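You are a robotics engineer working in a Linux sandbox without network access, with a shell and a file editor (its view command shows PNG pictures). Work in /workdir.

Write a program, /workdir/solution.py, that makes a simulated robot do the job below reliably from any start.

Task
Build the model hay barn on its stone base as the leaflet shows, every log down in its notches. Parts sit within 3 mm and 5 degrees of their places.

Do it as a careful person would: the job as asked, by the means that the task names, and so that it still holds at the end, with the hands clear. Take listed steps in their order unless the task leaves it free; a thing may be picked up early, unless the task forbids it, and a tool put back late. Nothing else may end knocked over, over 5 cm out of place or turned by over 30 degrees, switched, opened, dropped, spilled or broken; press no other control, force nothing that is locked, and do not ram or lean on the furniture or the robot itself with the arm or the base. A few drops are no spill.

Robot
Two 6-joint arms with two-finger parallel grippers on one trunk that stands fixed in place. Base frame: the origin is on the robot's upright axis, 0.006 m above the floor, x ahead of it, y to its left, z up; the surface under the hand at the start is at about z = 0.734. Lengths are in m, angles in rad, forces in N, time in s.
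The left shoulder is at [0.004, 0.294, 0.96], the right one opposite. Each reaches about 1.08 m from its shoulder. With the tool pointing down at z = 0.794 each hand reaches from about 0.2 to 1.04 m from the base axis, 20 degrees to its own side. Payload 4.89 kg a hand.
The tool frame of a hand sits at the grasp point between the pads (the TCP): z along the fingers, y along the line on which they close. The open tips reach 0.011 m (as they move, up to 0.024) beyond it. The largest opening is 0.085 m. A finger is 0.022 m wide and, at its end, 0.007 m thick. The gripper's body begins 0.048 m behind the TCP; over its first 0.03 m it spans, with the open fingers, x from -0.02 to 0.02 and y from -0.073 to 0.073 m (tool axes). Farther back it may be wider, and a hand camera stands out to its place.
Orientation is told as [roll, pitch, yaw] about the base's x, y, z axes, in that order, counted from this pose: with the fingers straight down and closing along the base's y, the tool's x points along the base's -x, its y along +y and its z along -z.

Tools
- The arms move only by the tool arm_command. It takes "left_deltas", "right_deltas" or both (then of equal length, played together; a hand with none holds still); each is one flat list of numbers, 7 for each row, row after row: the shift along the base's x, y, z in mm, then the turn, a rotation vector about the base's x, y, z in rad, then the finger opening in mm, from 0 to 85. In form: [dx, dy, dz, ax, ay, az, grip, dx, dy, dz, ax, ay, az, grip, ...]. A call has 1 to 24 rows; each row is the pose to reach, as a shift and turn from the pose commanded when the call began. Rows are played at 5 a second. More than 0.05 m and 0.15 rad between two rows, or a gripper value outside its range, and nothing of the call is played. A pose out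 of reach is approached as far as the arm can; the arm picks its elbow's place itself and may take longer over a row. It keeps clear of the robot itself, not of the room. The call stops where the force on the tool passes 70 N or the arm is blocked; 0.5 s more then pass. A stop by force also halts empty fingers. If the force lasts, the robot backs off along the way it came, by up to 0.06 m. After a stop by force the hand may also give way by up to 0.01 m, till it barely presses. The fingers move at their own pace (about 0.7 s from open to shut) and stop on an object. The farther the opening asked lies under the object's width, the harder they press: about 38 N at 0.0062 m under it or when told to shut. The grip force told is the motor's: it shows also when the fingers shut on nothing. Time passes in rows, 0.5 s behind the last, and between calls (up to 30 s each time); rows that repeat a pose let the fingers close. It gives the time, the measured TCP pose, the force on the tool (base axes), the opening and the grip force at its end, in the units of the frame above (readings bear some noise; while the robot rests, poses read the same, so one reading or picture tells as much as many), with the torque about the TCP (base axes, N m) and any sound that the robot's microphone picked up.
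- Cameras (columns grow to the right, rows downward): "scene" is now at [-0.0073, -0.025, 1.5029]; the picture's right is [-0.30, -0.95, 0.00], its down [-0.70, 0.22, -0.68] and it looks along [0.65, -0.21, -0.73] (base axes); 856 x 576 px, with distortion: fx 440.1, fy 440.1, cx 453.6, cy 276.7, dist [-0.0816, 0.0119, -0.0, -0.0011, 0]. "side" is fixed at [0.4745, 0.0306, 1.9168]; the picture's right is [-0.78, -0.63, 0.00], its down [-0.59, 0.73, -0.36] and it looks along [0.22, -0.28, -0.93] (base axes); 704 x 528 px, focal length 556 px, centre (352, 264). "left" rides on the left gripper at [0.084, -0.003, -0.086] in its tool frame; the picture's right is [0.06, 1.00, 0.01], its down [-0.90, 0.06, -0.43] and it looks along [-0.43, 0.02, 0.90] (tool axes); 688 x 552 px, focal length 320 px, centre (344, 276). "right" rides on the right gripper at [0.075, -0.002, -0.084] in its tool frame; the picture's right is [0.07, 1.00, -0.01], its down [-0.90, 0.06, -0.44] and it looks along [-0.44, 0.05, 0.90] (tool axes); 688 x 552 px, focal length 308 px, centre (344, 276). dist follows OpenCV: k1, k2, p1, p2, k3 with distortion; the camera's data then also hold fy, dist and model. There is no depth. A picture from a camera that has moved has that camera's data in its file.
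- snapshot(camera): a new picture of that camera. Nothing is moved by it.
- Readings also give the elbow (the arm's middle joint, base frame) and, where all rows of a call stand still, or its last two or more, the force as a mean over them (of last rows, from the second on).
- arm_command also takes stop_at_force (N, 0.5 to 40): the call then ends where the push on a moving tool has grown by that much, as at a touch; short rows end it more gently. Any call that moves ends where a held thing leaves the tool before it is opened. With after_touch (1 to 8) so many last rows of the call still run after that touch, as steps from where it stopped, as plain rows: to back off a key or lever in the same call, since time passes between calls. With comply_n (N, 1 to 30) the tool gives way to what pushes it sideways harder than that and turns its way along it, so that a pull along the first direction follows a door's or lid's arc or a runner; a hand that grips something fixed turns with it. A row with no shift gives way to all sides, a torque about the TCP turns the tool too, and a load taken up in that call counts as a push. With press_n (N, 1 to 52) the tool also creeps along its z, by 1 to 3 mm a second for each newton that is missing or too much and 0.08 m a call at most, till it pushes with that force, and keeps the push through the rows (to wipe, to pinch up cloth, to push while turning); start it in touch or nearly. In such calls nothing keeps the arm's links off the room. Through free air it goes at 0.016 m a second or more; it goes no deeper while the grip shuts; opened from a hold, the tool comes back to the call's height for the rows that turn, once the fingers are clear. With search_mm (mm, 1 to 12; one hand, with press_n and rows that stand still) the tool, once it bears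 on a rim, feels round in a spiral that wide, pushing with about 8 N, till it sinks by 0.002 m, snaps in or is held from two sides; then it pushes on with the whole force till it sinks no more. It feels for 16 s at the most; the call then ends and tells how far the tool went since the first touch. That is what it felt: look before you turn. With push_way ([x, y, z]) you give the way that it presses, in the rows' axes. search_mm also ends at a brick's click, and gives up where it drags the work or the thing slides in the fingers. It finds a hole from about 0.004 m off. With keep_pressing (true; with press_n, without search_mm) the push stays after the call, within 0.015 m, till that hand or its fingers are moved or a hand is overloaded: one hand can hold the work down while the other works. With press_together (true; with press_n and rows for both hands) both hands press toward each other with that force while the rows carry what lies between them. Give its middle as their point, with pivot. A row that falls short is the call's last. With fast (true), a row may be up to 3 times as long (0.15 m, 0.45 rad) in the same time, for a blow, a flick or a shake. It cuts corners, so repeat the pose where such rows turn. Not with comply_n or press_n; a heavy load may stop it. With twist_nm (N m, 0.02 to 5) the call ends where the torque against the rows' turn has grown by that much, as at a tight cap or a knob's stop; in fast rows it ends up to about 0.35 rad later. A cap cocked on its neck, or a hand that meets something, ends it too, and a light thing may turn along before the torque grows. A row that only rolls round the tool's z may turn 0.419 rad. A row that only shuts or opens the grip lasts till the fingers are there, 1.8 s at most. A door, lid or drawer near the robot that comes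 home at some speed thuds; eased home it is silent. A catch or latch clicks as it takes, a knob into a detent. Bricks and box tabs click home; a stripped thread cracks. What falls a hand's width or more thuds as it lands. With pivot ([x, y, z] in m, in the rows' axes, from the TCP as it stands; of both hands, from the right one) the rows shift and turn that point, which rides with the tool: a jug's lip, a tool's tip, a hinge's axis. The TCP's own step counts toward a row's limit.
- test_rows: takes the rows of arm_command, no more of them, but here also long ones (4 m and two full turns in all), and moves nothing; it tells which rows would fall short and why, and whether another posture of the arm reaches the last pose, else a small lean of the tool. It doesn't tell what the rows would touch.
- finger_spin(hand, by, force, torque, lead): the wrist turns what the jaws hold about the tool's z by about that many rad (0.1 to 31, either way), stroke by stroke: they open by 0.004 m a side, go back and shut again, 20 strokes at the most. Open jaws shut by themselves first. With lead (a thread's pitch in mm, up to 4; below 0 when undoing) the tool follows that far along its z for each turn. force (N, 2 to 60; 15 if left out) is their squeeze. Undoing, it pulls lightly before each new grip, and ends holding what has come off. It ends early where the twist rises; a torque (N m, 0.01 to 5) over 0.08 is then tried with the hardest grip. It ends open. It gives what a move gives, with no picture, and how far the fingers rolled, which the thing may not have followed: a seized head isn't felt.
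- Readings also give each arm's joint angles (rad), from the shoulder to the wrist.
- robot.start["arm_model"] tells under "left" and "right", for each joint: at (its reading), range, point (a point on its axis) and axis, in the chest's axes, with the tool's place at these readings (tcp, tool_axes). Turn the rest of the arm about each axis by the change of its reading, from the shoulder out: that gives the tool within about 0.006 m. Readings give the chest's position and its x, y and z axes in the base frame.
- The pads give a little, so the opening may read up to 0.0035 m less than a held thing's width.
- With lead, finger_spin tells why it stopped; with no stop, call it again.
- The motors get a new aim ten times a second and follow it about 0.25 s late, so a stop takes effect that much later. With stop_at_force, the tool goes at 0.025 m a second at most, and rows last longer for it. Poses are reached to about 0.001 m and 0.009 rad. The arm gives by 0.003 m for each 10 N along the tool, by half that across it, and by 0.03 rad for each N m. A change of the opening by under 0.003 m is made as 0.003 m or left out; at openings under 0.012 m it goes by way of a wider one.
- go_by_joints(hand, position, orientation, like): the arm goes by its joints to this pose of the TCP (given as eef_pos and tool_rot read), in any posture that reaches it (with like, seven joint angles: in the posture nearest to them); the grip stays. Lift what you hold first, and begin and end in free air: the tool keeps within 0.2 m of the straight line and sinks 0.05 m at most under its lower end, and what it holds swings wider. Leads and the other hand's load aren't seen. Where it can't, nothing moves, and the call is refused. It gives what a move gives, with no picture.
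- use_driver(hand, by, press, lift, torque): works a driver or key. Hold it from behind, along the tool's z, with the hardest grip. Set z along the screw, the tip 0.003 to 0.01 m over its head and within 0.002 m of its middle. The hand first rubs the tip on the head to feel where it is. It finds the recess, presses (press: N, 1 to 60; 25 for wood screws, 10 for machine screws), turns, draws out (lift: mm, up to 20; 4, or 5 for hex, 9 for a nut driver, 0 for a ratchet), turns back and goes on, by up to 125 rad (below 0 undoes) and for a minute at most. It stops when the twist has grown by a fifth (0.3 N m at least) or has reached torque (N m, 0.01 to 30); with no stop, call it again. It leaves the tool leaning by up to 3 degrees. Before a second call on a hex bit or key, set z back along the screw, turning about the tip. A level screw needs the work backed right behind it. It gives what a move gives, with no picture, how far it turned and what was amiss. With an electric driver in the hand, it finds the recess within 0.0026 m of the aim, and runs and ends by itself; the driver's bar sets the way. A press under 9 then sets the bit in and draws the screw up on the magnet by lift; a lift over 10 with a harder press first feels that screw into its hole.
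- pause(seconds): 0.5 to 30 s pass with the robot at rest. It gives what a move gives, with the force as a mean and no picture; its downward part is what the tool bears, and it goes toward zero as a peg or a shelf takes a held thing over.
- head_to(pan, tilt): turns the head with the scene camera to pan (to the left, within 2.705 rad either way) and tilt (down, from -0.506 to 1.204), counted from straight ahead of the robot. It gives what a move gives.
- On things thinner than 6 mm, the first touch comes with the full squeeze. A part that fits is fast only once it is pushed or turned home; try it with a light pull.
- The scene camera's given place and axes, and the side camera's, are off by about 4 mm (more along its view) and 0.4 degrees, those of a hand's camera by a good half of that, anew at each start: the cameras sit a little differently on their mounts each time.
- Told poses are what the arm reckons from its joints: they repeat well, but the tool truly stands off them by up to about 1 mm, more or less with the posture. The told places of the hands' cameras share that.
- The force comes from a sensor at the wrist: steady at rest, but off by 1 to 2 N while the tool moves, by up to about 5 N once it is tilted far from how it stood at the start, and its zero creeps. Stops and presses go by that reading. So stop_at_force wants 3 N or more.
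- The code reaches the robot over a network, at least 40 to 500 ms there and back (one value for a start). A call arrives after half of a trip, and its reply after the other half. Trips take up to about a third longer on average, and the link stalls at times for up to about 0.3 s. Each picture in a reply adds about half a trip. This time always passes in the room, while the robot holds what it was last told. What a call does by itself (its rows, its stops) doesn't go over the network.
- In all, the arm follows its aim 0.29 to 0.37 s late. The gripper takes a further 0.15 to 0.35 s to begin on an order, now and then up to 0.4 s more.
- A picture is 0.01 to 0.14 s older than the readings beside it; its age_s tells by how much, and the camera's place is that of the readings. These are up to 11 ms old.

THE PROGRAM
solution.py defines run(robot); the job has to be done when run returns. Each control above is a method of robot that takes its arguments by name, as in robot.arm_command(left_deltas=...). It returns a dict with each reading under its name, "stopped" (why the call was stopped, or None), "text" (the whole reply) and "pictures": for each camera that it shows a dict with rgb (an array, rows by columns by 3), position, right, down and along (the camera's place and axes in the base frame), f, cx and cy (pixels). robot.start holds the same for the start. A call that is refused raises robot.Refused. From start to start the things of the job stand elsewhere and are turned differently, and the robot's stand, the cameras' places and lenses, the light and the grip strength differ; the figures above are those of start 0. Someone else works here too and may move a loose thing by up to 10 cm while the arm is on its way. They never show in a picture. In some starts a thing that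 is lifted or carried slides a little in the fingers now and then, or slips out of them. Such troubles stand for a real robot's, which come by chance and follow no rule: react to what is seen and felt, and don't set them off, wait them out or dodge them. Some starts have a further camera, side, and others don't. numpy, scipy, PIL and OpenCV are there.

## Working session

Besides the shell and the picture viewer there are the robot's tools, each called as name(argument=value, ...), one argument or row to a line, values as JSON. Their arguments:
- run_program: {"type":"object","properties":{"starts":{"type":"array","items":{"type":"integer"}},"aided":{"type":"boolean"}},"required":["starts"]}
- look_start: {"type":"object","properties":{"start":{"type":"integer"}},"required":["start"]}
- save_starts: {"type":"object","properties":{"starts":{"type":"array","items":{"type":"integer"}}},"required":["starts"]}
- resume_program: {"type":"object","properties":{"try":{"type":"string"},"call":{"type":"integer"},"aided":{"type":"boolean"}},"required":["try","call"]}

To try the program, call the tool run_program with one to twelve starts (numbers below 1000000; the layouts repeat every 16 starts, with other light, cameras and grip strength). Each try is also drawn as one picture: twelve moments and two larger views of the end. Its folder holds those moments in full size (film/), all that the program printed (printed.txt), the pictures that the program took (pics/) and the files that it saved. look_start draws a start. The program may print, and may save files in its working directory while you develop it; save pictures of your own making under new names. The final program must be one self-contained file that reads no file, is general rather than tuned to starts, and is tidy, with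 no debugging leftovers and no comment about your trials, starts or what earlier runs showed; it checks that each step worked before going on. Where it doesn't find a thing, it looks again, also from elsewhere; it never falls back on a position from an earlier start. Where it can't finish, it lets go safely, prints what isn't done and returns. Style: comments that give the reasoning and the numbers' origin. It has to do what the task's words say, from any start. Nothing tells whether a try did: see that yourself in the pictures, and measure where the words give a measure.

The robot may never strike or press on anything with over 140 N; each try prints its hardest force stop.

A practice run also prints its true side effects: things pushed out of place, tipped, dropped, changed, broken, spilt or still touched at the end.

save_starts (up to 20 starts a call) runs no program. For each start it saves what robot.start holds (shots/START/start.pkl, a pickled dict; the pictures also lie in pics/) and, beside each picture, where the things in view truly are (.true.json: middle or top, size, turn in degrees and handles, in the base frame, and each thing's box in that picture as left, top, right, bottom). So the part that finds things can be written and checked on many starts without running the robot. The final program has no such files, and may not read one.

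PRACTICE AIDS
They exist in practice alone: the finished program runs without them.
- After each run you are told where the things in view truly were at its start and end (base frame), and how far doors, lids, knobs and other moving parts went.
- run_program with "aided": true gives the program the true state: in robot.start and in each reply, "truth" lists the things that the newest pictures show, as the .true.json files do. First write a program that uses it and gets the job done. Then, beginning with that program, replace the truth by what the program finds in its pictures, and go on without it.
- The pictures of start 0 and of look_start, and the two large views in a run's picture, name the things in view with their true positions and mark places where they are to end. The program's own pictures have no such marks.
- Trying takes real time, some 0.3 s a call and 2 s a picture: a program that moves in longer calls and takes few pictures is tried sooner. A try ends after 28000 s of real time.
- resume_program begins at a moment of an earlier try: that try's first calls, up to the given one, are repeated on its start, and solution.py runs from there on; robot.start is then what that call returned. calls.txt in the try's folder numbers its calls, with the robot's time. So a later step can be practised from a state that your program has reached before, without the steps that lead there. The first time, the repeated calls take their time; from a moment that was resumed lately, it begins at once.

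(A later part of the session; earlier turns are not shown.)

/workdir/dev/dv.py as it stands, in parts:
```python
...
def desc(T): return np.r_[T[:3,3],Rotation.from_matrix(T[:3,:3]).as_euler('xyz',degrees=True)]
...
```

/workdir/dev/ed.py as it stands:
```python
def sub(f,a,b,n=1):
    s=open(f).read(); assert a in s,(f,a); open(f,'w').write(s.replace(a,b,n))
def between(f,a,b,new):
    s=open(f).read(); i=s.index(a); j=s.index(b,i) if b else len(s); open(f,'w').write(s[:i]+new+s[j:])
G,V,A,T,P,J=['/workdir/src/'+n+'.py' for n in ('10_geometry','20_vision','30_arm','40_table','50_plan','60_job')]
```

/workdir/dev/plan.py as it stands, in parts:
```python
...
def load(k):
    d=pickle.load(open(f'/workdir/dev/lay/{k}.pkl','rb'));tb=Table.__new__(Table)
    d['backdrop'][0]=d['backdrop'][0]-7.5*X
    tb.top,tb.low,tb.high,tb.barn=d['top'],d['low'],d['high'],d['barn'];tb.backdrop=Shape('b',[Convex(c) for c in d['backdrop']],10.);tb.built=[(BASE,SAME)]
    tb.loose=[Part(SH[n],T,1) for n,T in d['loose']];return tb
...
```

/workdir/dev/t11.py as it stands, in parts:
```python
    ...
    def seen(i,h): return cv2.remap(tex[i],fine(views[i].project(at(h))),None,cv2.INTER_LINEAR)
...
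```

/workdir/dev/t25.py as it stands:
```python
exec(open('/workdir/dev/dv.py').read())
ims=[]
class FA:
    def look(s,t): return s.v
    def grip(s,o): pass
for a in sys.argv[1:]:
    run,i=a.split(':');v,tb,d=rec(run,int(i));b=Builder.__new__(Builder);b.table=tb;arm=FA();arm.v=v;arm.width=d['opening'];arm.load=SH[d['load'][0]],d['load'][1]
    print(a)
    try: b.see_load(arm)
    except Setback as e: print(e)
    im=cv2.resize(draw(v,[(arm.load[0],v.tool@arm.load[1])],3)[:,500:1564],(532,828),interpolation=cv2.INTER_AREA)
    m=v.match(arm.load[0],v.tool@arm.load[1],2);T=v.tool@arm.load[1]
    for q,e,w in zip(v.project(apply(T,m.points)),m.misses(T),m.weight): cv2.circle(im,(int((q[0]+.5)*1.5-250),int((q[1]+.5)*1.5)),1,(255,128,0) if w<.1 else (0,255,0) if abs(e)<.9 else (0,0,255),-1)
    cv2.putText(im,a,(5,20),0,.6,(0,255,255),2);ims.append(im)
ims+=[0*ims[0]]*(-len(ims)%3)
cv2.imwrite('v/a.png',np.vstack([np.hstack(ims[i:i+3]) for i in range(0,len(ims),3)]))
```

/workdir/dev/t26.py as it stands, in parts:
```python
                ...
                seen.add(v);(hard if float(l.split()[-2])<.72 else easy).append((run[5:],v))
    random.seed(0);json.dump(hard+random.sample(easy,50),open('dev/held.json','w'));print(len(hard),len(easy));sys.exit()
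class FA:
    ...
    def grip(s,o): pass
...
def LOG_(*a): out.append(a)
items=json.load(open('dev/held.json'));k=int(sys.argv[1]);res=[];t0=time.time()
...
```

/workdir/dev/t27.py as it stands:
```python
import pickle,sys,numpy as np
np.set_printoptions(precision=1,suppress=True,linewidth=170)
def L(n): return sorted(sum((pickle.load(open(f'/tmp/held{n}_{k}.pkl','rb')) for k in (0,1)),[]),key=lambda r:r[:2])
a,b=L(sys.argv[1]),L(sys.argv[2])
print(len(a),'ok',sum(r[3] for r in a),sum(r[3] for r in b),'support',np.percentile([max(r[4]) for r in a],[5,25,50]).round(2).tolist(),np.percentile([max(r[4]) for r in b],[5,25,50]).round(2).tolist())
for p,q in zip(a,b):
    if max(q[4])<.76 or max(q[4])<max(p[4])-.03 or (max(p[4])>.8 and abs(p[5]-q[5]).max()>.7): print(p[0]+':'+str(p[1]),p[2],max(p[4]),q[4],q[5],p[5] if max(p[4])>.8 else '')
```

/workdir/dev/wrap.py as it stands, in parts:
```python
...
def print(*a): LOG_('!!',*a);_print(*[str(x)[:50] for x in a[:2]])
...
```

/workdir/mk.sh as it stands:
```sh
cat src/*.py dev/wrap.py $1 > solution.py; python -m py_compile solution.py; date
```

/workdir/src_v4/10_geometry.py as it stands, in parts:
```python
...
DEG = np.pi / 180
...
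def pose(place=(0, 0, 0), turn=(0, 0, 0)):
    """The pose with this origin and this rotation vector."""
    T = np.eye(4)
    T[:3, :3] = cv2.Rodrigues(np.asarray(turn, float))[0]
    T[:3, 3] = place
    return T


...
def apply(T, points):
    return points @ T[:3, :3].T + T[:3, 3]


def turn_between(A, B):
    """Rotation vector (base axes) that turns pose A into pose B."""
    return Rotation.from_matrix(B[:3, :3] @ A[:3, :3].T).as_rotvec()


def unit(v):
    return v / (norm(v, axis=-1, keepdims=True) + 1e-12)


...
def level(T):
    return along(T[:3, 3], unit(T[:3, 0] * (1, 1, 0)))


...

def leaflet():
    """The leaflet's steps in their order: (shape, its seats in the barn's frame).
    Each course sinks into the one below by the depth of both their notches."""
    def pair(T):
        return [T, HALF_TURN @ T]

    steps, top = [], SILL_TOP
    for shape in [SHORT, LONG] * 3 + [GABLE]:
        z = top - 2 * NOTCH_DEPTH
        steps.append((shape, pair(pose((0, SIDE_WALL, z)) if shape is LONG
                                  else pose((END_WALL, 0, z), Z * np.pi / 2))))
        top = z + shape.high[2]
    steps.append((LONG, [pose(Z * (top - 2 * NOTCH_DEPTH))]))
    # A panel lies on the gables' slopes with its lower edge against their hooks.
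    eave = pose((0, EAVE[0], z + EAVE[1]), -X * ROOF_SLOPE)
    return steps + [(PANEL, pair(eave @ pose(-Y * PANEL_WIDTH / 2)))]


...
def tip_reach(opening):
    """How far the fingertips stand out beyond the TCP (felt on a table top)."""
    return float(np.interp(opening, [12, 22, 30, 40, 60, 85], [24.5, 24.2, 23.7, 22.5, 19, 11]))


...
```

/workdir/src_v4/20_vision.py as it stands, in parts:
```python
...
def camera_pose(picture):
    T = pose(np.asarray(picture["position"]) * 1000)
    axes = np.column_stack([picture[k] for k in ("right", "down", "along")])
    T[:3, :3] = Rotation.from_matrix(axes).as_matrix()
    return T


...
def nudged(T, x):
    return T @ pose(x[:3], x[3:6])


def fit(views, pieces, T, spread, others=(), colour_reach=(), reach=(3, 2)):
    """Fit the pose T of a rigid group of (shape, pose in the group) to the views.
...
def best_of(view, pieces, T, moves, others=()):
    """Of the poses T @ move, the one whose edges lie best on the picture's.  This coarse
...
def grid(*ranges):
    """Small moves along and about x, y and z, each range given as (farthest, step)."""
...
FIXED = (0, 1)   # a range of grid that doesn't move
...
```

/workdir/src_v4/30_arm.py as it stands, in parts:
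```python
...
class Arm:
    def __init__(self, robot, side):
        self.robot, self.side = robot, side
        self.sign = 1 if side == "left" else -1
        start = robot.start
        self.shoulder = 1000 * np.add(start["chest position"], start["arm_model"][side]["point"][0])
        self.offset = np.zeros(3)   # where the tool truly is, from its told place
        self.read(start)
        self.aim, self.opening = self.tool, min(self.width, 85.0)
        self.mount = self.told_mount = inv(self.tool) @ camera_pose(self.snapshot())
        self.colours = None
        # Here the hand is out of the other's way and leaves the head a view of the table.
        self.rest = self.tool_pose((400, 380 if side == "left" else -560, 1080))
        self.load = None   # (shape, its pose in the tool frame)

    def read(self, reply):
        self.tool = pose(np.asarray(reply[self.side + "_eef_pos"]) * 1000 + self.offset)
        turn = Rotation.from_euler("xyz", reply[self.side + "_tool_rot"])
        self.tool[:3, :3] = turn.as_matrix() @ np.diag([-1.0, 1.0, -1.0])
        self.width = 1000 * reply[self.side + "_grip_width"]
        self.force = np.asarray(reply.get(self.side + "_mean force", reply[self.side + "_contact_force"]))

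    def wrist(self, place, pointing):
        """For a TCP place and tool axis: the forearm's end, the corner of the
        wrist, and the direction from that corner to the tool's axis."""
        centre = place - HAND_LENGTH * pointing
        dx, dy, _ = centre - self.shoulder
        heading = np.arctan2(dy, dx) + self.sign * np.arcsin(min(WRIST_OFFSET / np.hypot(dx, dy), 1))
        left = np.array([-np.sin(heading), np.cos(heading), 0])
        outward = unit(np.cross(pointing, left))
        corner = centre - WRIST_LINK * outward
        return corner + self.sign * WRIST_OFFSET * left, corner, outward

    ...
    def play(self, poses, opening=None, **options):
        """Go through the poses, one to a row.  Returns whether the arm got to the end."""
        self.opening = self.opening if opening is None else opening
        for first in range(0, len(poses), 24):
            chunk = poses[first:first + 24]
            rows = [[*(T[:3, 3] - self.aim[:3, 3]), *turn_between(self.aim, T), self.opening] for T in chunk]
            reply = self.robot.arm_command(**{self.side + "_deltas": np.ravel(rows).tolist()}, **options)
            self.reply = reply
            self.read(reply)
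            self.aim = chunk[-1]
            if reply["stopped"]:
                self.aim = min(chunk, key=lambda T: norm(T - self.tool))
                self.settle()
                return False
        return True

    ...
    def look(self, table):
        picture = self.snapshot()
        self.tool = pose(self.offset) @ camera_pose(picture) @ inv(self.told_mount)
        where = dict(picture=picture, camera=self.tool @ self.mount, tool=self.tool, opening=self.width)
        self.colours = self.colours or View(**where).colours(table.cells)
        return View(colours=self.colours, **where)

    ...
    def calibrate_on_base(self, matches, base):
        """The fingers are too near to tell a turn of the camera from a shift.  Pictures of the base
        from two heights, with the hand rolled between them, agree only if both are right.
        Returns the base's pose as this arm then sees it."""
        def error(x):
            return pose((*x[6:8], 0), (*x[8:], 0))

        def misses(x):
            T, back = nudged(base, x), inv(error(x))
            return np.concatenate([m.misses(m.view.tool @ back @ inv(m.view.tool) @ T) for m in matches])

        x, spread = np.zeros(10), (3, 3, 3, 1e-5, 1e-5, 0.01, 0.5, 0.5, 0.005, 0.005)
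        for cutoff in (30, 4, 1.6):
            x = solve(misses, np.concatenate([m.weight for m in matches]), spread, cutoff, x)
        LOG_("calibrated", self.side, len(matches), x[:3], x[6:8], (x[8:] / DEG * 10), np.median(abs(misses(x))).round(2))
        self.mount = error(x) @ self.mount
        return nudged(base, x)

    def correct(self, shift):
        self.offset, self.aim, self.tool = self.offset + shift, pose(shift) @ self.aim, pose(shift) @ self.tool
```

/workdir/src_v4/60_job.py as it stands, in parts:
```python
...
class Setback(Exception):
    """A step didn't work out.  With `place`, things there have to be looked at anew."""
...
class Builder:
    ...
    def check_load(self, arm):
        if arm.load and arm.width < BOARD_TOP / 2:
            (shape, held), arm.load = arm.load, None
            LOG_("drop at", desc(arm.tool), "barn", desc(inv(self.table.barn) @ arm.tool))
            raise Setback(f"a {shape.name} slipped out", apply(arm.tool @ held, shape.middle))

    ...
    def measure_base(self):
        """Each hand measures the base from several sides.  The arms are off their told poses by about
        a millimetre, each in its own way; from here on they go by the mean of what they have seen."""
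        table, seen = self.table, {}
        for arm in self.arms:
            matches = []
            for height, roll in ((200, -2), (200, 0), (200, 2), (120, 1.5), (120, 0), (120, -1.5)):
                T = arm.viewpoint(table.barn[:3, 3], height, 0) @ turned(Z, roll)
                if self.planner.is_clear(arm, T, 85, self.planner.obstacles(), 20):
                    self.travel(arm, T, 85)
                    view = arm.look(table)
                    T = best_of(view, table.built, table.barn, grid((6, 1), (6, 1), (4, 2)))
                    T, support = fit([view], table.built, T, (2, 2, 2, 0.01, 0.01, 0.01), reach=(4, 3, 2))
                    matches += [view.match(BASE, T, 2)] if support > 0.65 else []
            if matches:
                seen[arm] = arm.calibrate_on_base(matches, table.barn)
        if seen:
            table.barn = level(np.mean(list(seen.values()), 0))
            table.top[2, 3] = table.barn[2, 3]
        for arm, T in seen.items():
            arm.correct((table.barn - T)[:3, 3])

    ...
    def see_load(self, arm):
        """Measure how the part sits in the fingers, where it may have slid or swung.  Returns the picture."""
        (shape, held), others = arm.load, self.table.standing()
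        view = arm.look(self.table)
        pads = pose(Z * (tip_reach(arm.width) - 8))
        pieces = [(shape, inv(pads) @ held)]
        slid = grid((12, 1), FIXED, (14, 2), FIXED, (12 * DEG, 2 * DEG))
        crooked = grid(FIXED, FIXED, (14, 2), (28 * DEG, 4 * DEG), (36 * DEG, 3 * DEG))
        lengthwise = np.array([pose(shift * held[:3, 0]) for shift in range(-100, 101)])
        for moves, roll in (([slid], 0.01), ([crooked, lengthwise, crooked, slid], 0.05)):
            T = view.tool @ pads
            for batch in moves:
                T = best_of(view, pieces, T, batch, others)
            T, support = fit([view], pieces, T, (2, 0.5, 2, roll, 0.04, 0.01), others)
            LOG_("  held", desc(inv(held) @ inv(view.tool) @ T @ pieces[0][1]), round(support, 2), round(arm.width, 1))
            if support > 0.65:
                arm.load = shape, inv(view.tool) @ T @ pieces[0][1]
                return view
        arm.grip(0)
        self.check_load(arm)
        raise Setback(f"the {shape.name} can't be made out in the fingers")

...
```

```bash
cd /workdir && python - <<'EOF'
exec(open('/workdir/dev/ed.py').read())
between(J,"        pads = pose(Z * (tip_reach(arm.width) - 8))","        arm.grip(0)\n        self.check_load(arm)\n        raise Setback(f\"the {shape.name} can't be made",'''        pads = view.tool @ pose(Z * (tip_reach(arm.width) - 8))
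        slid = grid((12, 1), FIXED, (14, 2), FIXED, (12 * DEG, 2 * DEG))
        fine = grid((1, 0.5), (1.5, 0.5), (2, 1), FIXED, (2 * DEG, DEG), (DEG, DEG))
        crooked = grid(FIXED, FIXED, (14, 2), (28 * DEG, 4 * DEG), (36 * DEG, 3 * DEG))
        lengthwise = np.array([pose(shift * held[:3, 0]) for shift in range(-100, 101)])
        found = []
        for start, moves in ((squared(shape, held), [slid, lengthwise, fine]),
                             (squared(shape, held), [fine, slid, fine]),
                             (held, [crooked, lengthwise, crooked, slid, fine])):
            T, pieces = pads, [(shape, inv(pads) @ view.tool @ start)]
            for batch in moves:
                T = best_of(view, pieces, T, batch, others)
            T, support = fit([view], pieces, T, (2, 0.5, 2, 0.05 if start is held else 0.01, 0.04, 0.01), others, reach=(5, 3, 2))
            LOG_("  held", desc(inv(held) @ inv(view.tool) @ T @ pieces[0][1]), round(support, 2), round(arm.width, 1))
            found.append((support, inv(view.tool) @ T @ pieces[0][1]))
        support, held = max(found, key=lambda entry: entry[0])
        if support > 0.62:
            arm.load = shape, held
            return view
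''')
sub(G,"def leaflet():",'''def squared(shape, held):
    """A part's pose in the tool frame once the flat pads have pressed it square and into their middle."""
    side = max([*held[:3, 1:3].T, *-held[:3, 1:3].T], key=lambda axis: axis[1])
    middle = apply(held, shape.middle)
    pinched = middle - held[:3, 0] * (middle @ held[:3, 0])
    T = pose(pinched, unit(np.cross(side, Y)) * np.arccos(min(side[1], 1))) @ pose(-pinched) @ held
    return pose(-Y * apply(T, shape.middle)[1]) @ T


def leaflet():''')
EOF
export OMP_NUM_THREADS=1; python dev/t26.py 0 new & python dev/t26.py 1 new; wait; python dev/t27.py old new
```

```text
time 0.7872691533782266
time 0.813149631023407
88 ok 67 86 support [0.5, 0.66, 0.83] [0.76, 0.83, 0.88]
013_start13:69 short log 0.68 [0.74, 0.75, 0.73] [-0.4  0.5  0.2  0.1  0.3 -0.4] 
013_start14:40 long log 0.9 [0.97, 0.97, 0.96] [ 0.1 -0.1  0.6 -0.2 -0.5 -0. ] [-0.   0.  -0.1  0.1  0.   0. ]
013_start8:81 roof panel 0.7 [0.7, 0.7, 0.73] [-0.4 -0.1 -0.1 -0.   0.1 -0. ] 
016_start2:34 short log 0.54 [0.49, 0.53, 0.61] [ 0.  0.  0.  0.  0. -0.] 
016_start2:75 short log 0.84 [0.83, 0.83, 0.83] [ 0.8  1.1 -0.3 -0.2  0.3  0.2] [ 0.8  0.8 -0.2 -1.3  0.3  0.2]
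016_start2:80 long log 0.82 [0.87, 0.93, 0.95] [ 0.4  1.  -0.6 -1.2 -0.3  0. ] [ 0.2  0.6 -1.3 -2.1  0.4 -0. ]
016_start8:114 long log 0.48 [0.58, 0.58, 0.44] [ 0. -0.  0. -0.  0.  0.] 
016_start8:154 roof panel 0.57 [0.71, 0.72, 0.72] [-7.3 -0.2  2.2 -0.6 -1.  -0. ] 
```

```bash
cd /workdir && python - <<'EOF'
import pickle
r=sum((pickle.load(open(f'/tmp/heldnew_{k}.pkl','rb')) for k in (0,1)),[])
for x in r:
    if max(x[4])-x[4][0]>.05: print(x[:5])
EOF
sed -i 's/if support > 0.62:\n            arm.load/&/' src/60_job.py; sed -i "s/arm.load=SH\[d\['load'\]\[0\]\],d\['load'\]\[1\]$/&;b.check_load=lambda a:0/" dev/t25.py; OMP_NUM_THREADS=1 python dev/t25.py 016_start2:34 016_start8:114 016_start8:154
```

```text
('016_start2', 34, 'short log', 0, [0.49, 0.53, 0.61])
('016_start2', 117, 'long log', 1, [0.84, 0.84, 0.89])
('016_start2', 128, 'gable', 1, [0.62, 0.94, 0.93])
('016_start2', 140, 'gable', 1, [0.78, 0.83, 0.85])
('016_start2', 148, 'gable', 1, [0.71, 0.92, 0.9])
('016_start8', 70, 'long log', 1, [0.51, 0.6, 0.8])
('016_start8', 115, 'long log', 1, [0.48, 0.47, 0.82])
('016_start8', 140, 'long log', 1, [0.52, 0.46, 0.84])
('016_start2', 33, 'short log', 1, [0.5, 0.52, 0.82])
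('016_start2', 80, 'long log', 1, [0.87, 0.93, 0.95])
('016_start2', 129, 'gable', 1, [0.66, 0.9, 0.87])
('016_start2', 147, 'gable', 1, [0.71, 0.86, 0.88])
('016_start8', 69, 'long log', 1, [0.55, 0.57, 0.83])
('016_start8', 139, 'long log', 1, [0.47, 0.46, 0.78])
016_start2:34
  held [ 9.5   5.61 -7.21 10.1  -2.99 -1.48] 0.49 22.8
  held [ 0.7   4.64 -0.68  9.31  0.46 -0.87] 0.53 22.8
  held [ 0.61  1.32 -0.9  -0.29  0.36 -1.88] 0.61 22.8
the short log can't be made out in the fingers
016_start8:114
  held [  8.08  13.58 -19.    18.38 -11.93  -3.05] 0.58 22.7
  held [ 2.39  7.53 -3.94 18.54 -2.92  1.02] 0.58 22.7
  held [  1.79   0.11  -2.73   1.01 -12.82  -2.36] 0.44 22.7
the long log can't be made out in the fingers
016_start8:154
  held [-7.31 -0.2   2.18 -0.62 -0.98 -0.  ] 0.71 12.0
  held [-7.32 -0.19  2.18 -0.61 -0.98 -0.  ] 0.72 12.0
  held [-7.31 -0.2   2.17 -0.65 -0.98 -0.01] 0.72 12.0
```

View /workdir/v/a.png

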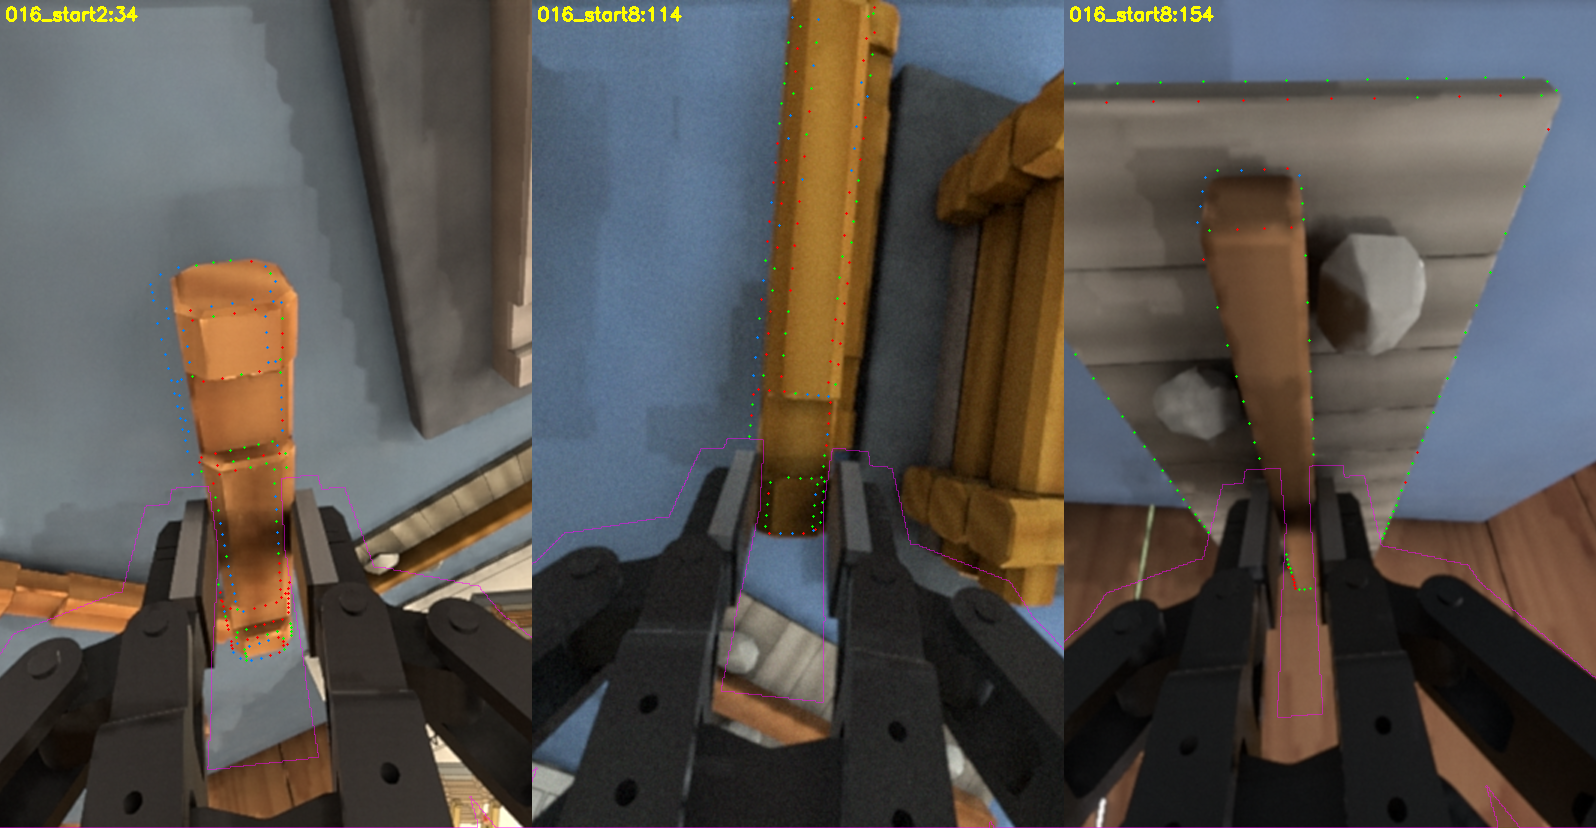

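```bash
cd /workdir && python - <<'EOF'
exec(open('/workdir/dev/ed.py').read())
between(G,"def squared(","def leaflet():","")
between(J,"        pads = view.tool @ pose(Z * (tip","        arm.grip(0)\n        self.check_load(arm)\n        raise Setback(f\"the {shape.name} can't be made",'''        pads = pose(Z * (tip_reach(arm.width) - 8))
        pieces, best = [(shape, inv(pads) @ held)], 0.6
        slid = grid((12, 1), FIXED, (14, 2), FIXED, (12 * DEG, 2 * DEG))
        # This near to the camera, a millimetre is up to five pixels.
        fine = grid((1, 0.5), (1.5, 0.5), (2, 1), FIXED, (2 * DEG, DEG), (2 * DEG, DEG))
        crooked = grid(FIXED, FIXED, (14, 2), (28 * DEG, 4 * DEG), (36 * DEG, 3 * DEG))
        lengthwise = np.array([pose(shift * held[:3, 0]) for shift in range(-100, 101)])
        for moves, spread in (([fine, slid, lengthwise, fine], (2, 0.5, 2, 0.01, 0.04, 0.01)),
                              ([crooked, lengthwise, crooked, slid, fine], (2, 1, 2, 0.05, 0.04, 0.03))):
            T = view.tool @ pads
            for batch in moves:
                T = best_of(view, pieces, T, batch, others)
            T, support = fit([view], pieces, T, spread, others, reach=(5, 3, 2))
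            LOG_("  held", desc(inv(held) @ inv(view.tool) @ T @ pieces[0][1]), round(support, 2), round(arm.width, 1))
            if support > best:
                best, arm.load = support, (shape, inv(view.tool) @ T @ pieces[0][1])
            if support > 0.8:
                break
        if arm.load[1] is not held:
            return view
''')
# whole-hand offset
sub(A,"        self.offset = np.zeros(3)   # where the tool truly is, from its told place\n",
"        # Where the tool truly is, from its told place: a shift in the base's axes, and one in its own.\n        self.offset, self.runout = np.zeros(3), np.zeros(3)\n")
sub(A,"""        self.tool = pose(np.asarray(reply[self.side + "_eef_pos"]) * 1000 + self.offset)
        turn = Rotation.from_euler("xyz", reply[self.side + "_tool_rot"])
        self.tool[:3, :3] = turn.as_matrix() @ np.diag([-1.0, 1.0, -1.0])
""","""        told = pose(np.asarray(reply[self.side + "_eef_pos"]) * 1000)
        turn = Rotation.from_euler("xyz", reply[self.side + "_tool_rot"])
        told[:3, :3] = turn.as_matrix() @ np.diag([-1.0, 1.0, -1.0])
        self.tool = self.corrected(told)
""")
sub(A,"""    def wrist(self""","""    def corrected(self, told):
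        return pose(self.offset) @ told @ pose(self.runout)

    def wrist(self""")
sub(A,"""            rows = [[*(T[:3, 3] - self.aim[:3, 3]), *turn_between(self.aim, T), self.opening] for T in chunk]
""","""            rows = [[*apply(T - self.aim, -self.runout), *turn_between(self.aim, T), self.opening] for T in chunk]
""")
sub(A,"self.tool = pose(self.offset) @ camera_pose(picture) @ inv(self.told_mount)","self.tool = self.corrected(camera_pose(picture) @ inv(self.told_mount))")
sub(A,"""        from two heights, with the hand rolled between them, agree only if both are right.
        Returns the base's pose as this arm then sees it.\"\"\"""","""        from two heights, with the hand rolled between them, agree only if that is right too.
        Returns the base's pose as this arm then sees it, and how far the hand is off its roll axis.\"\"\"""")
sub(A,"""        self.mount = error(x) @ self.mount
        return nudged(base, x)

    def correct(self, shift):
        self.offset, self.aim, self.tool = self.offset + shift, pose(shift) @ self.aim, pose(shift) @ self.tool
""","""        self.mount = pose(turn=(*x[8:], 0)) @ self.mount
        return nudged(base, x), error(x)[:3, 3]

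    def correct(self, offset, runout):
        self.offset, self.runout = offset, runout
        self.aim, self.tool = self.corrected(self.aim), self.corrected(self.tool)
""")
sub(J,"""            table.barn = level(np.mean(list(seen.values()), 0))""","""            table.barn = level(np.mean([T for T, _ in seen.values()], 0))""")
sub(J,"""        for arm, T in seen.items():
            arm.correct((table.barn - T)[:3, 3])""","""        for arm, (T, runout) in seen.items():
            arm.correct((table.barn - T)[:3, 3], runout)""")
EOF
export OMP_NUM_THREADS=1; python dev/t26.py 0 new & python dev/t26.py 1 new; wait; python dev/t27.py old new
```

```text
time 0.3801443468440663
time 0.3929551839828491
88 ok 67 88 support [0.5, 0.66, 0.83] [0.77, 0.83, 0.87]
013_start13:69 short log 0.68 [0.75, 0.73] [-0.4  0.5  0.2  0.1  0.3 -0.4] 
013_start14:40 long log 0.9 [0.96] [ 0.1 -0.   0.6  0.  -0.5 -0. ] [-0.   0.  -0.1  0.1  0.   0. ]
013_start8:81 roof panel 0.7 [0.74, 0.73] [-0.4 -0.1 -0.1 -0.   0.1 -0. ] 
016_start2:75 short log 0.84 [0.83] [ 0.8  1.1 -0.3 -0.2  0.3  0.2] [ 0.8  0.8 -0.2 -1.3  0.3  0.2]
016_start2:80 long log 0.82 [0.93] [ 0.4  1.3 -0.6 -0.4 -0.3  0. ] [ 0.2  0.6 -1.3 -2.1  0.4 -0. ]
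016_start8:114 long log 0.48 [0.63, 0.65] [  1.9   2.   -3.3   5.7 -11.6  -1.2] 
016_start8:154 roof panel 0.57 [0.72, 0.72] [-7.3 -0.2  2.2 -0.7 -1.  -0. ] 
```

```bash
cd /workdir && export OMP_NUM_THREADS=1; sed -i 's/random.sample(easy,50)/easy/' dev/t26.py; python dev/t26.py build; python dev/t26.py 0 new & python dev/t26.py 1 new; wait; mv src src_new; cp -r src_v4 src; python dev/t26.py 0 old & python dev/t26.py 1 old; wait; rm -r src; mv src_new src; python dev/t27.py old new | cut -c1-150
```

```text
38 711
time 0.353472282409668
time 0.35595111030945803
time 0.1722903525765567
time 0.1724255708058675
749 ok 728 749 support [0.73, 0.85, 0.9] [0.81, 0.86, 0.9]
013_start12:19 long log 0.82 [0.9] [ 0.7 -0.1  0.  -0.2  0.5  0. ] [-0.1 -0.1 -0.  -0.2 -0.  -0. ]
013_start12:20 long log 0.81 [0.89] [ 0.8  0.   0.1 -0.1  0.5  0. ] [-0.   0.   0.2 -0.   0.1  0. ]
013_start13:69 short log 0.68 [0.75, 0.73] [-0.4  0.5  0.2  0.1  0.3 -0.4] 
013_start13:108 long log 0.88 [0.91] [ 0.2  0.1  0.8  0.4 -0.5  0. ] [-0.   0.1  0.1  0.3  0.1  0. ]
013_start14:18 long log 0.88 [0.95] [-0.3  0.1  0.3  0.  -0.  -0.1] [-1.2  0.1  0.4  0.1 -0.4 -0.1]
013_start14:19 long log 0.89 [0.93] [ 0.8  0.  -0.1  0.1  0.4  0. ] [ 0.6  0.  -0.8  0.2  0.9  0. ]
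013_start14:40 long log 0.9 [0.96] [ 0.1 -0.   0.6  0.  -0.5 -0. ] [-0.   0.  -0.1  0.1  0.   0. ]
013_start5:82 roof panel 0.94 [0.97] [-1.8 -0.1  0.1 -0.1 -0.1  0. ] [-0.2 -0.1  0.1 -0.1  0.1  0. ]
013_start6:42 long log 0.9 [0.95] [-0.4  0.1 -1.3  0.2 -0.6  0.1] [-0.7 -0.  -2.3  0.1  0.2  0.1]
013_start6:43 long log 0.84 [0.93] [ 0.2  0.1  1.1 -0.  -0.7  0.1] [-0.  -0.   0.3 -0.1  0.1 -0. ]
013_start7:80 roof panel 0.98 [0.97] [ 0.9 -0.1  0.2 -0.4  0.2  0. ] [ 1.9 -0.2  0.2 -0.3  0.2 -0. ]
013_start7:88 roof panel 0.85 [0.93] [ 0.2  0.1 -0.2  0.4 -0.4  0. ] [ 1.2  0.1 -0.3  0.4 -0.4  0. ]
013_start8:25 long log 0.82 [0.89] [ 0.7 -0.   0.   0.   0.4  0. ] [ 0.4 -0.  -0.9  0.1  1.2  0. ]
013_start8:29 short log 0.73 [0.74, 0.74] [-0.2 -0.   0.4  0.   0.3  0. ] 
013_start8:34 short log 0.82 [0.86] [ 0.9  0.  -0.7  0.  -0.2  0. ] [ 0.  0.  0. -0.  0.  0.]
013_start8:81 roof panel 0.7 [0.74, 0.73] [-0.4 -0.1 -0.1 -0.   0.1 -0. ] 
013_start9:40 long log 0.89 [0.93] [-0.4  0.  -0.3  0.1 -0.1 -0.1] [-1.3  0.  -0.   0.1 -0.4 -0.1]
013_start9:45 short log 0.89 [0.89] [-2.1 -0.  -2.9  0.2  0.2 -0.1] [-1.4 -0.1 -3.6  0.1 -0.2 -0.1]
016_start1:85 long log 0.88 [0.94] [-0.5  0.2 -0.7  0.2  0.1  0.2] [-1.4  0.2 -0.6  0.3 -0.3  0.1]
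016_start2:53 long log 0.84 [0.95] [0.8 1.2 0.2 0.7 0.2 0.1] [ 0.6  1.1 -0.6  0.4  0.8  0. ]
016_start2:75 short log 0.84 [0.83] [ 0.8  1.1 -0.3 -0.2  0.3  0.2] [ 0.8  0.8 -0.2 -1.3  0.3  0.2]
016_start2:80 long log 0.82 [0.93] [ 0.4  1.3 -0.6 -0.4 -0.3  0. ] [ 0.2  0.6 -1.3 -2.1  0.4 -0. ]
016_start2:177 roof panel 0.84 [0.93] [ 0.4  0.7  2.8  0.7 -0.6  0.1] [ 0.2  0.5  2.   0.5 -0.2 -0. ]
016_start4:34 short log 0.85 [0.74, 0.74] [ 0.6 -0.1 -2.3  0.  -0.6 -0. ] [ 0.7 -0.1 -2.  -0.  -0.1 -0. ]
016_start4:136 long log 0.91 [0.87] [ 0.3 -0.7  0.1  0.   0.1 -0.1] [ 0.3 -0.7  0.   0.1  0.1 -0.1]
016_start4:168 roof panel 0.86 [0.89] [ 0.9 -0.  -0.2  0.4 -0.6  0.1] [ 1.7 -0.  -0.3  0.4 -0.5  0.1]
016_start8:114 long log 0.48 [0.63, 0.65] [  1.9   2.   -3.3   5.7 -11.6  -1.2] 
016_start8:118 long log 0.84 [0.92] [ 0.7  0.4 -0.3  0.4 -0.1  0. ] [-0.1  0.4 -0.2  0.4 -0.4  0. ]
016_start8:119 long log 0.86 [0.89] [ 0.7 -0.   0.2  0.   0.6  0. ] [-0.1 -0.   0.3  0.   0.2  0. ]
016_start8:120 long log 0.81 [0.85] [ 0.8  0.1 -0.1  0.1  0.3  0. ] [ 0.5  0.1 -1.   0.1  1.   0. ]
016_start8:154 roof panel 0.57 [0.72, 0.72] [-7.3 -0.2  2.2 -0.7 -1.  -0. ] 
```

```bash
cd /workdir && python - <<'EOF'
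exec(open('/workdir/dev/ed.py').read())
sub(J,"pieces, best = [(shape, inv(pads) @ held)], 0.6","pieces, found = [(shape, inv(pads) @ held)], []")
sub(J,"""            if support > best:
                best, arm.load = support, (shape, inv(view.tool) @ T @ pieces[0][1])
            if support > 0.8:
                break
        if arm.load[1] is not held:
            return view
""","""            found.append((support, inv(view.tool) @ T @ pieces[0][1]))
            if support > 0.8:
                break
        support, held = max(found, key=lambda entry: entry[0])
        if support > 0.6:
            arm.load = shape, held
            return view
""")
EOF
sh mk.sh
```

```text
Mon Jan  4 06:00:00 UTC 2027
```

run_program(
  starts=[208,209,210,211,212,213,214,215],
)

```text
start 208: the program ran to its end; ended at 822 s after 350 calls; force stops 0; side effects: none; picture: runs/017_start208/film.png
truly, at the start (base frame, m): barn base middle [0.599, -0.148, 0.75], turned 135.0 degrees; short log middle [0.741, 0.115, 0.745], turned -176.0 degrees; short log middle [0.782, -0.477, 0.745], turned -26.0 degrees; long log middle [0.674, -0.698, 0.745], turned 171.0 degrees; long log middle [0.68, -0.646, 0.745], turned 180.0 degrees; short log middle [0.849, -0.611, 0.745], turned -2.0 degrees; short log middle [0.651, -0.579, 0.745], turned 3.0 degrees; long log middle [0.679, -0.514, 0.745], turned 165.0 degrees; long log middle [0.984, -0.568, 0.745], turned -67.0 degrees; short log middle [0.911, -0.711, 0.745], turned 147.0 degrees; short log middle [0.67, -0.33, 0.745], turned -165.0 degrees; long log middle [0.737, 0.063, 0.745], turned -7.0 degrees; long log middle [0.719, 0.004, 0.745], turned 1.0 degrees; long log middle [0.783, -0.257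, 0.745], turned -87.0 degrees; gable middle [0.652, 0.162, 0.756], turned -173.0 degrees; roof panel middle [0.907, 0.07, 0.744], turned -84.0 degrees
truly, at the end (base frame, m): barn base middle [0.599, -0.148, 0.75], turned 135.0 degrees; short log middle [0.552, -0.102, 0.767], turned -135.0 degrees; short log middle [0.646, -0.194, 0.789], turned 45.0 degrees; long log middle [0.568, -0.179, 0.823], turned 136.0 degrees; long log middle [0.598, -0.148, 0.868], turned 136.0 degrees; short log middle [0.646, -0.194, 0.812], turned 46.0 degrees; short log middle [0.552, -0.102, 0.789], turned 45.0 degrees; long log middle [0.568, -0.179, 0.801], turned 136.0 degrees; long log middle [0.629, -0.117, 0.823], turned -44.0 degrees; short log middle [0.552, -0.102, 0.812], turned -134.0 degrees; short log middle [0.646, -0.194, 0.767], turned -134.0 degrees; long log middle [0.568, -0.18, 0.778], turned -44.0 degrees; long log middle [0.63, -0.117, 0.778], turned -45.0 degrees; long log middle [0.63, -0.116, 0.801], turned -44.0 degrees; gable middle [0.551, -0.102, 0.846], turned -134.0 degrees; roof panel middle [0.561, -0.186, 0.862], turned -44.0 degrees
a long log slipped out
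The barn is built.

start 209: the program ran to its end; ended at 718 s after 347 calls; force stops 0; side effects: none; picture: runs/017_start209/film.png
truly, at the start (base frame, m): barn base middle [0.745, -0.024, 0.754], turned -88.0 degrees; short log middle [1.091, -0.401, 0.749], turned -32.0 degrees; short log middle [0.707, -0.503, 0.749], turned 13.0 degrees; long log middle [0.806, -0.308, 0.749], turned 8.0 degrees; long log middle [0.746, 0.166, 0.749], turned 9.0 degrees; short log middle [0.764, -0.187, 0.749], turned 171.0 degrees; short log middle [0.725, -0.253, 0.749], turned 177.0 degrees; long log middle [0.749, 0.243, 0.749], turned 5.0 degrees; long log middle [0.481, 0.287, 0.749], turned 4.0 degrees; short log middle [1.025, -0.28, 0.749], turned -152.0 degrees; short log middle [0.577, 0.079, 0.749], turned -116.0 degrees; long log middle [0.959, -0.461, 0.749], turned -59.0 degrees; long log middle [0.75, -0.418, 0.749], turned 179.0 degrees; long log middle [0.567, -0.407, 0.749], turned 41.0 degrees; gable middle [0.689, 0.452, 0.76], turned 162.0 degrees; roof panel middle [0.962, 0.356, 0.748], turned -30.0 degrees
truly, at the end (base frame, m): barn base middle [0.745, -0.024, 0.754], turned -88.0 degrees; short log middle [0.743, 0.042, 0.815], turned 1.0 degrees; short log middle [0.744, 0.042, 0.793], turned 1.0 degrees; long log middle [0.789, -0.023, 0.804], turned 91.0 degrees; long log middle [0.701, -0.024, 0.781], turned -89.0 degrees; short log middle [0.747, -0.09, 0.77], turned -179.0 degrees; short log middle [0.747, -0.09, 0.793], turned -179.0 degrees; long log middle [0.789, -0.023, 0.781], turned -89.0 degrees; long log middle [0.701, -0.025, 0.804], turned -89.0 degrees; short log middle [0.746, -0.09,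 0.815], turned -179.0 degrees; short log middle [0.744, 0.043, 0.77], turned -178.0 degrees; long log middle [0.744, -0.024, 0.872], turned 91.0 degrees; long log middle [0.7, -0.025, 0.827], turned -89.0 degrees; long log middle [0.789, -0.022, 0.827], turned 91.0 degrees; gable middle [0.746, -0.09, 0.849], turned -179.0 degrees; roof panel middle [0.691, -0.024, 0.865], turned -89.0 degrees
a short log slipped out
The barn is built.

start 210: the program ran to its end; ended at 676 s after 295 calls; force stops 0; side effects: none; picture: runs/017_start210/film.png
truly, at the start (base frame, m): barn base middle [0.658, -0.166, 0.754], turned -2.0 degrees; short log middle [0.792, -0.573, 0.749], turned -32.0 degrees; short log middle [0.592, -0.366, 0.749], turned 18.0 degrees; long log middle [0.547, -0.479, 0.749], turned 165.0 degrees; long log middle [0.658, 0.109, 0.749], turned -176.0 degrees; short log middle [0.846, -0.666, 0.749], turned 178.0 degrees; short log middle [0.956, -0.53, 0.749], turned 13.0 degrees; long log middle [0.817, -0.434, 0.749], turned -152.0 degrees; long log middle [0.671, 0.158, 0.749], turned -171.0 degrees; short log middle [0.642, -0.667, 0.749], turned 83.0 degrees; short log middle [0.629, -0.558, 0.749], turned -20.0 degrees; long log middle [0.53, -0.611, 0.749], turned -72.0 degrees; long log middle [0.667, 0.051, 0.749], turned 10.0 degrees; long log middle [0.782, -0.018, 0.749], turned 4.0 degrees; gable middle [0.82, 0.216, 0.76], turned -90.0 degrees; roof panel middle [0.991, 0.185, 0.748], turned 161.0 degrees
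truly, at the end (base frame, m): barn base middle [0.658, -0.166, 0.754], turned -2.0 degrees; short log middle [0.724, -0.168, 0.793], turned 88.0 degrees; short log middle [0.592, -0.164, 0.77], turned 88.0 degrees; long log middle [0.656, -0.21, 0.827], turned 178.0 degrees; long log middle [0.66, -0.122, 0.804], turned 178.0 degrees; short log middle [0.724, -0.169, 0.815], turned -92.0 degrees; short log middle [0.592, -0.164, 0.815], turned 88.0 degrees; long log middle [0.657, -0.21, 0.804], turned 178.0 degrees; long log middle [0.66, -0.122, 0.827], turned 178.0 degrees; short log middle [0.592, -0.164, 0.793], turned -92.0 degrees; short log middle [0.724, -0.168, 0.77], turned 88.0 degrees; long log middle [0.658, -0.166, 0.872], turned -2.0 degrees; long log middle [0.657, -0.21, 0.781], turned -2.0 degrees; long log middle [0.66, -0.122, 0.781], turned -2.0 degrees; gable middle [0.723, -0.168, 0.849], turned -92.0 degrees; roof panel middle [0.66, -0.113, 0.865], turned 178.0 degrees
The barn is built.

start 211: the program ran to its end; ended at 692 s after 315 calls; force stops 0; side effects: none; picture: runs/017_start211/film.png
truly, at the start (base frame, m): barn base middle [0.696, -0.103, 0.748], turned -82.0 degrees; short log middle [0.963, -0.359, 0.743], turned 154.0 degrees; short log middle [0.642, -0.361, 0.743], turned 10.0 degrees; long log middle [0.701, -0.449, 0.743], turned 155.0 degrees; long log middle [0.73, 0.109, 0.743], turned 1.0 degrees; short log middle [0.694, 0.063, 0.743], turned 5.0 degrees; short log middle [0.605, -0.626, 0.743], turned -64.0 degrees; long log middle [0.563, -0.501, 0.743], turned 174.0 degrees; long log middle [0.676, 0.151, 0.743], turned -173.0 degrees; short log middle [0.706, 0.209,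 0.743], turned 172.0 degrees; short log middle [0.699, -0.292, 0.743], turned 12.0 degrees; long log middle [0.752, -0.593, 0.743], turned -135.0 degrees; long log middle [0.969, -0.534, 0.743], turned 88.0 degrees; long log middle [0.872, -0.484, 0.743], turned 93.0 degrees; gable middle [0.668, 0.282, 0.754], turned 16.0 degrees; roof panel middle [0.889, 0.135, 0.742], turned -95.0 degrees
truly, at the end (base frame, m): barn base middle [0.696, -0.103, 0.748], turned -82.0 degrees; short log middle [0.687, -0.037, 0.81], turned -172.0 degrees; short log middle [0.705, -0.168, 0.787], turned 8.0 degrees; long log middle [0.653, -0.108, 0.799], turned -82.0 degrees; long log middle [0.74, -0.096, 0.776], turned -82.0 degrees; short log middle [0.687, -0.037, 0.765], turned 8.0 degrees; short log middle [0.705, -0.168, 0.81], turned 8.0 degrees; long log middle [0.74, -0.097, 0.799], turned -82.0 degrees; long log middle [0.653, -0.109, 0.776], turned 98.0 degrees; short log middle [0.687, -0.037, 0.787], turned -172.0 degrees; short log middle [0.706, -0.168, 0.765], turned 8.0 degrees; long log middle [0.652, -0.109, 0.821], turned -82.0 degrees; long log middle [0.696, -0.103, 0.866], turned -82.0 degrees; long log middle [0.74, -0.097, 0.821], turned -82.0 degrees; gable middle [0.687, -0.037, 0.844], turned 8.0 degrees; roof panel middle [0.643, -0.11, 0.86], turned -82.0 degrees
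The barn is built.

start 212: the program ran to its end; ended at 716 s after 333 calls; force stops 0; side effects: none; picture: runs/017_start212/film.png
truly, at the start (base frame, m): barn base middle [0.699, -0.224, 0.749], turned 12.0 degrees; short log middle [0.539, -0.451, 0.744], turned 72.0 degrees; short log middle [0.746, -0.761, 0.744], turned -20.0 degrees; long log middle [0.758, -0.493, 0.744], turned 0.0 degrees; long log middle [0.738, 0.006, 0.744], turned 7.0 degrees; short log middle [0.883, -0.611, 0.744], turned 8.0 degrees; short log middle [0.904, -0.547, 0.744], turned 10.0 degrees; long log middle [0.892, -0.408, 0.744], turned -17.0 degrees; long log middle [0.655, -0.637, 0.744], turned 11.0 degrees; short log middle [1.014, -0.697, 0.744], turned 105.0 degrees; short log middle [0.708, -0.56, 0.744], turned 8.0 degrees; long log middle [0.764, 0.059, 0.744], turned 0.0 degrees; long log middle [0.772, 0.103, 0.744], turned -4.0 degrees; long log middle [0.82, -0.042, 0.744], turned 4.0 degrees; gable middle [0.797, 0.213, 0.755], turned -8.0 degrees; roof panel middle [1.012, 0.096, 0.743], turned -26.0 degrees
truly, at the end (base frame, m): barn base middle [0.699, -0.224, 0.749], turned 12.0 degrees; short log middle [0.635, -0.238, 0.766], turned 102.0 degrees; short log middle [0.636, -0.238, 0.811], turned -78.0 degrees; long log middle [0.709, -0.268, 0.8], turned 12.0 degrees; long log middle [0.69, -0.181, 0.8], turned 12.0 degrees; short log middle [0.635, -0.238, 0.788], turned -78.0 degrees; short log middle [0.764, -0.211, 0.788], turned -78.0 degrees; long log middle [0.708, -0.267, 0.777], turned 12.0 degrees; long log middle [0.7, -0.224, 0.867], turned 12.0 degrees; short log middle [0.765, -0.21, 0.811], turned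 102.0 degrees; short log middle [0.764, -0.211, 0.766], turned -78.0 degrees; long log middle [0.691, -0.181, 0.822], turned 12.0 degrees; long log middle [0.71, -0.267, 0.822], turned 12.0 degrees; long log middle [0.69, -0.181, 0.777], turned 12.0 degrees; gable middle [0.636, -0.238, 0.845], turned -78.0 degrees; roof panel middle [0.688, -0.172, 0.861], turned 12.0 degrees
The barn is built.

start 213: the program ran to its end; ended at 918 s after 396 calls; force stops 0; side effects: none; picture: runs/017_start213/film.png
truly, at the start (base frame, m): barn base middle [0.848, -0.06, 0.753], turned -86.0 degrees; short log middle [0.823, 0.112, 0.748], turned -163.0 degrees; short log middle [0.743, -0.509, 0.748], turned 65.0 degrees; long log middle [0.676, 0.019, 0.748], turned -73.0 degrees; long log middle [0.765, -0.258, 0.748], turned 1.0 degrees; short log middle [1.07, -0.456, 0.748], turned 9.0 degrees; short log middle [0.945, -0.42, 0.748], turned 106.0 degrees; long log middle [0.791, -0.342, 0.748], turned -9.0 degrees; long log middle [0.841, 0.253, 0.748], turned -8.0 degrees; short log middle [0.831, 0.211, 0.748], turned 173.0 degrees; short log middle [0.895, -0.612, 0.748], turned -170.0 degrees; long log middle [0.866, 0.443, 0.748], turned -168.0 degrees; long log middle [0.781, -0.409, 0.748], turned 1.0 degrees; long log middle [1.089, -0.514, 0.748], turned -176.0 degrees; gable middle [0.848, 0.31, 0.759], turned -4.0 degrees; roof panel middle [1.09, 0.338, 0.747], turned -122.0 degrees
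truly, at the end (base frame, m): barn base middle [0.847, -0.06, 0.753], turned -86.0 degrees; short log middle [0.844, 0.006, 0.769], turned -176.0 degrees; short log middle [0.852, -0.126, 0.792], turned 4.0 degrees; long log middle [0.804, -0.063, 0.78], turned -86.0 degrees; long log middle [0.891, -0.058, 0.78], turned 94.0 degrees; short log middle [0.843, 0.006, 0.814], turned 4.0 degrees; short log middle [0.852, -0.126, 0.769], turned -176.0 degrees; long log middle [0.804, -0.063, 0.803], turned 94.0 degrees; long log middle [0.847, -0.06, 0.871], turned -86.0 degrees; short log middle [0.843, 0.005, 0.792], turned -176.0 degrees; short log middle [0.852, -0.126, 0.814], turned -176.0 degrees; long log middle [0.803, -0.063, 0.826], turned 94.0 degrees; long log middle [0.892, -0.057, 0.803], turned 94.0 degrees; long log middle [0.891, -0.057, 0.826], turned -86.0 degrees; gable middle [0.843, 0.006, 0.848], turned 4.0 degrees; roof panel middle [0.794, -0.063, 0.864], turned 94.0 degrees
a long log slipped out
the roof panel is 2.9 mm off its place
The barn is built.

start 214: the program ran to its end; ended at 769 s after 373 calls; force stops 0; side effects: none; picture: runs/017_start214/film.png
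truly, at the start (base frame, m): barn base middle [0.71, -0.114, 0.749], turned -85.0 degrees; short log middle [0.757, 0.055, 0.744], turned 179.0 degrees; short log middle [0.609, -0.572, 0.744], turned 24.0 degrees; long log middle [0.632, -0.404, 0.744], turned -9.0 degrees; long log middle [0.803, -0.654, 0.744], turned -175.0 degrees; short log middle [0.884, -0.538, 0.744], turned -1.0 degrees; short log middle [0.952, -0.382, 0.744], turned -2.0 degrees; long log middle [0.713, -0.281, 0.744], turned -6.0 degrees; long log middle [0.75, 0.205, 0.744], turned -179.0 degrees; short log middle [0.922, -0.474, 0.744], turned -19.0 degrees; short log middle [0.621, -0.444, 0.744], turned -9.0 degrees; long log middle [0.833, 0.144, 0.744], turned -6.0 degrees; long log middle [0.747, 0.099, 0.744], turned -4.0 degrees; long log middle [0.721, -0.329, 0.744], turned 177.0 degrees; gable middle [0.695, 0.28, 0.755], turned 13.0 degrees; roof panel middle [1.037, 0.217, 0.743], turned 91.0 degrees
truly, at the end (base frame, m): barn base middle [0.71, -0.114, 0.749], turned -85.0 degrees; short log middle [0.705, -0.048, 0.766], turned -175.0 degrees; short log middle [0.716, -0.18, 0.811], turned 5.0 degrees; long log middle [0.667, -0.118, 0.822], turned 95.0 degrees; long log middle [0.712, -0.114, 0.867], turned -85.0 degrees; short log middle [0.705, -0.048, 0.788], turned 5.0 degrees; short log middle [0.715, -0.18, 0.766], turned 5.0 degrees; long log middle [0.666, -0.118, 0.777], turned 95.0 degrees; long log middle [0.755, -0.111, 0.822], turned 95.0 degrees; short log middle [0.716, -0.18, 0.788], turned 5.0 degrees; short log middle [0.705, -0.049, 0.811], turned 5.0 degrees; long log middle [0.755, -0.111, 0.8], turned -85.0 degrees; long log middle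 [0.754, -0.111, 0.777], turned -85.0 degrees; long log middle [0.667, -0.118, 0.8], turned -85.0 degrees; gable middle [0.705, -0.048, 0.845], turned 5.0 degrees; roof panel middle [0.658, -0.118, 0.861], turned -85.0 degrees
The barn is built.

start 215: the program ran to its end; ended at 967 s after 428 calls; force stops 0; side effects: none; picture: runs/017_start215/film.png
truly, at the start (base frame, m): barn base middle [0.598, -0.173, 0.766], turned -18.0 degrees; short log middle [1.019, -0.518, 0.761], turned 180.0 degrees; short log middle [0.741, -0.007, 0.761], turned -179.0 degrees; long log middle [0.966, -0.467, 0.761], turned 10.0 degrees; long log middle [0.724, -0.37, 0.761], turned 10.0 degrees; short log middle [0.694, 0.176, 0.761], turned -166.0 degrees; short log middle [0.726, 0.111, 0.761], turned 7.0 degrees; long log middle [0.741, -0.311, 0.761], turned 15.0 degrees; long log middle [0.884, -0.634, 0.761], turned 180.0 degrees; short log middle [0.659, -0.434, 0.761], turned -5.0 degrees; short log middle [0.728, -0.478, 0.761], turned 4.0 degrees; long log middle [0.732, -0.532, 0.761], turned -168.0 degrees; long log middle [0.711, 0.059, 0.761], turned 13.0 degrees; long log middle [0.828, -0.581, 0.761], turned 179.0 degrees; gable middle [0.597, 0.233, 0.772], turned -1.0 degrees; roof panel middle [0.928, 0.185, 0.76], turned 34.0 degrees
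truly, at the end (base frame, m): barn base middle [0.578, -0.092, 0.766], turned -18.0 degrees; short log middle [0.641, -0.112, 0.828], turned -108.0 degrees; short log middle [0.515, -0.071, 0.782], turned 72.0 degrees; long log middle [0.578, -0.092, 0.884], turned -18.0 degrees; long log middle [0.565, -0.134, 0.816], turned -18.0 degrees; short log middle [0.641, -0.112, 0.805], turned -108.0 degrees; short log middle [0.641, -0.112, 0.782], turned 72.0 degrees; long log middle [0.565, -0.133, 0.794], turned -18.0 degrees; long log middle [0.591, -0.05, 0.839], turned 162.0 degrees; short log middle [0.515, -0.072, 0.805], turned 72.0 degrees; short log middle [0.515, -0.072, 0.828], turned 72.0 degrees; long log middle [0.592, -0.05, 0.816], turned 162.0 degrees; long log middle [0.592, -0.05, 0.794], turned -18.0 degrees; long log middle [0.565, -0.134, 0.839], turned 162.0 degrees; gable middle [0.515, -0.072, 0.862], turned 72.0 degrees; roof panel middle [0.562, -0.143, 0.877], turned -18.0 degrees
the barn doesn't look as it should
the short log didn't stay as it was set down
a short log slipped out
a short log slipped out
The barn is built.
```

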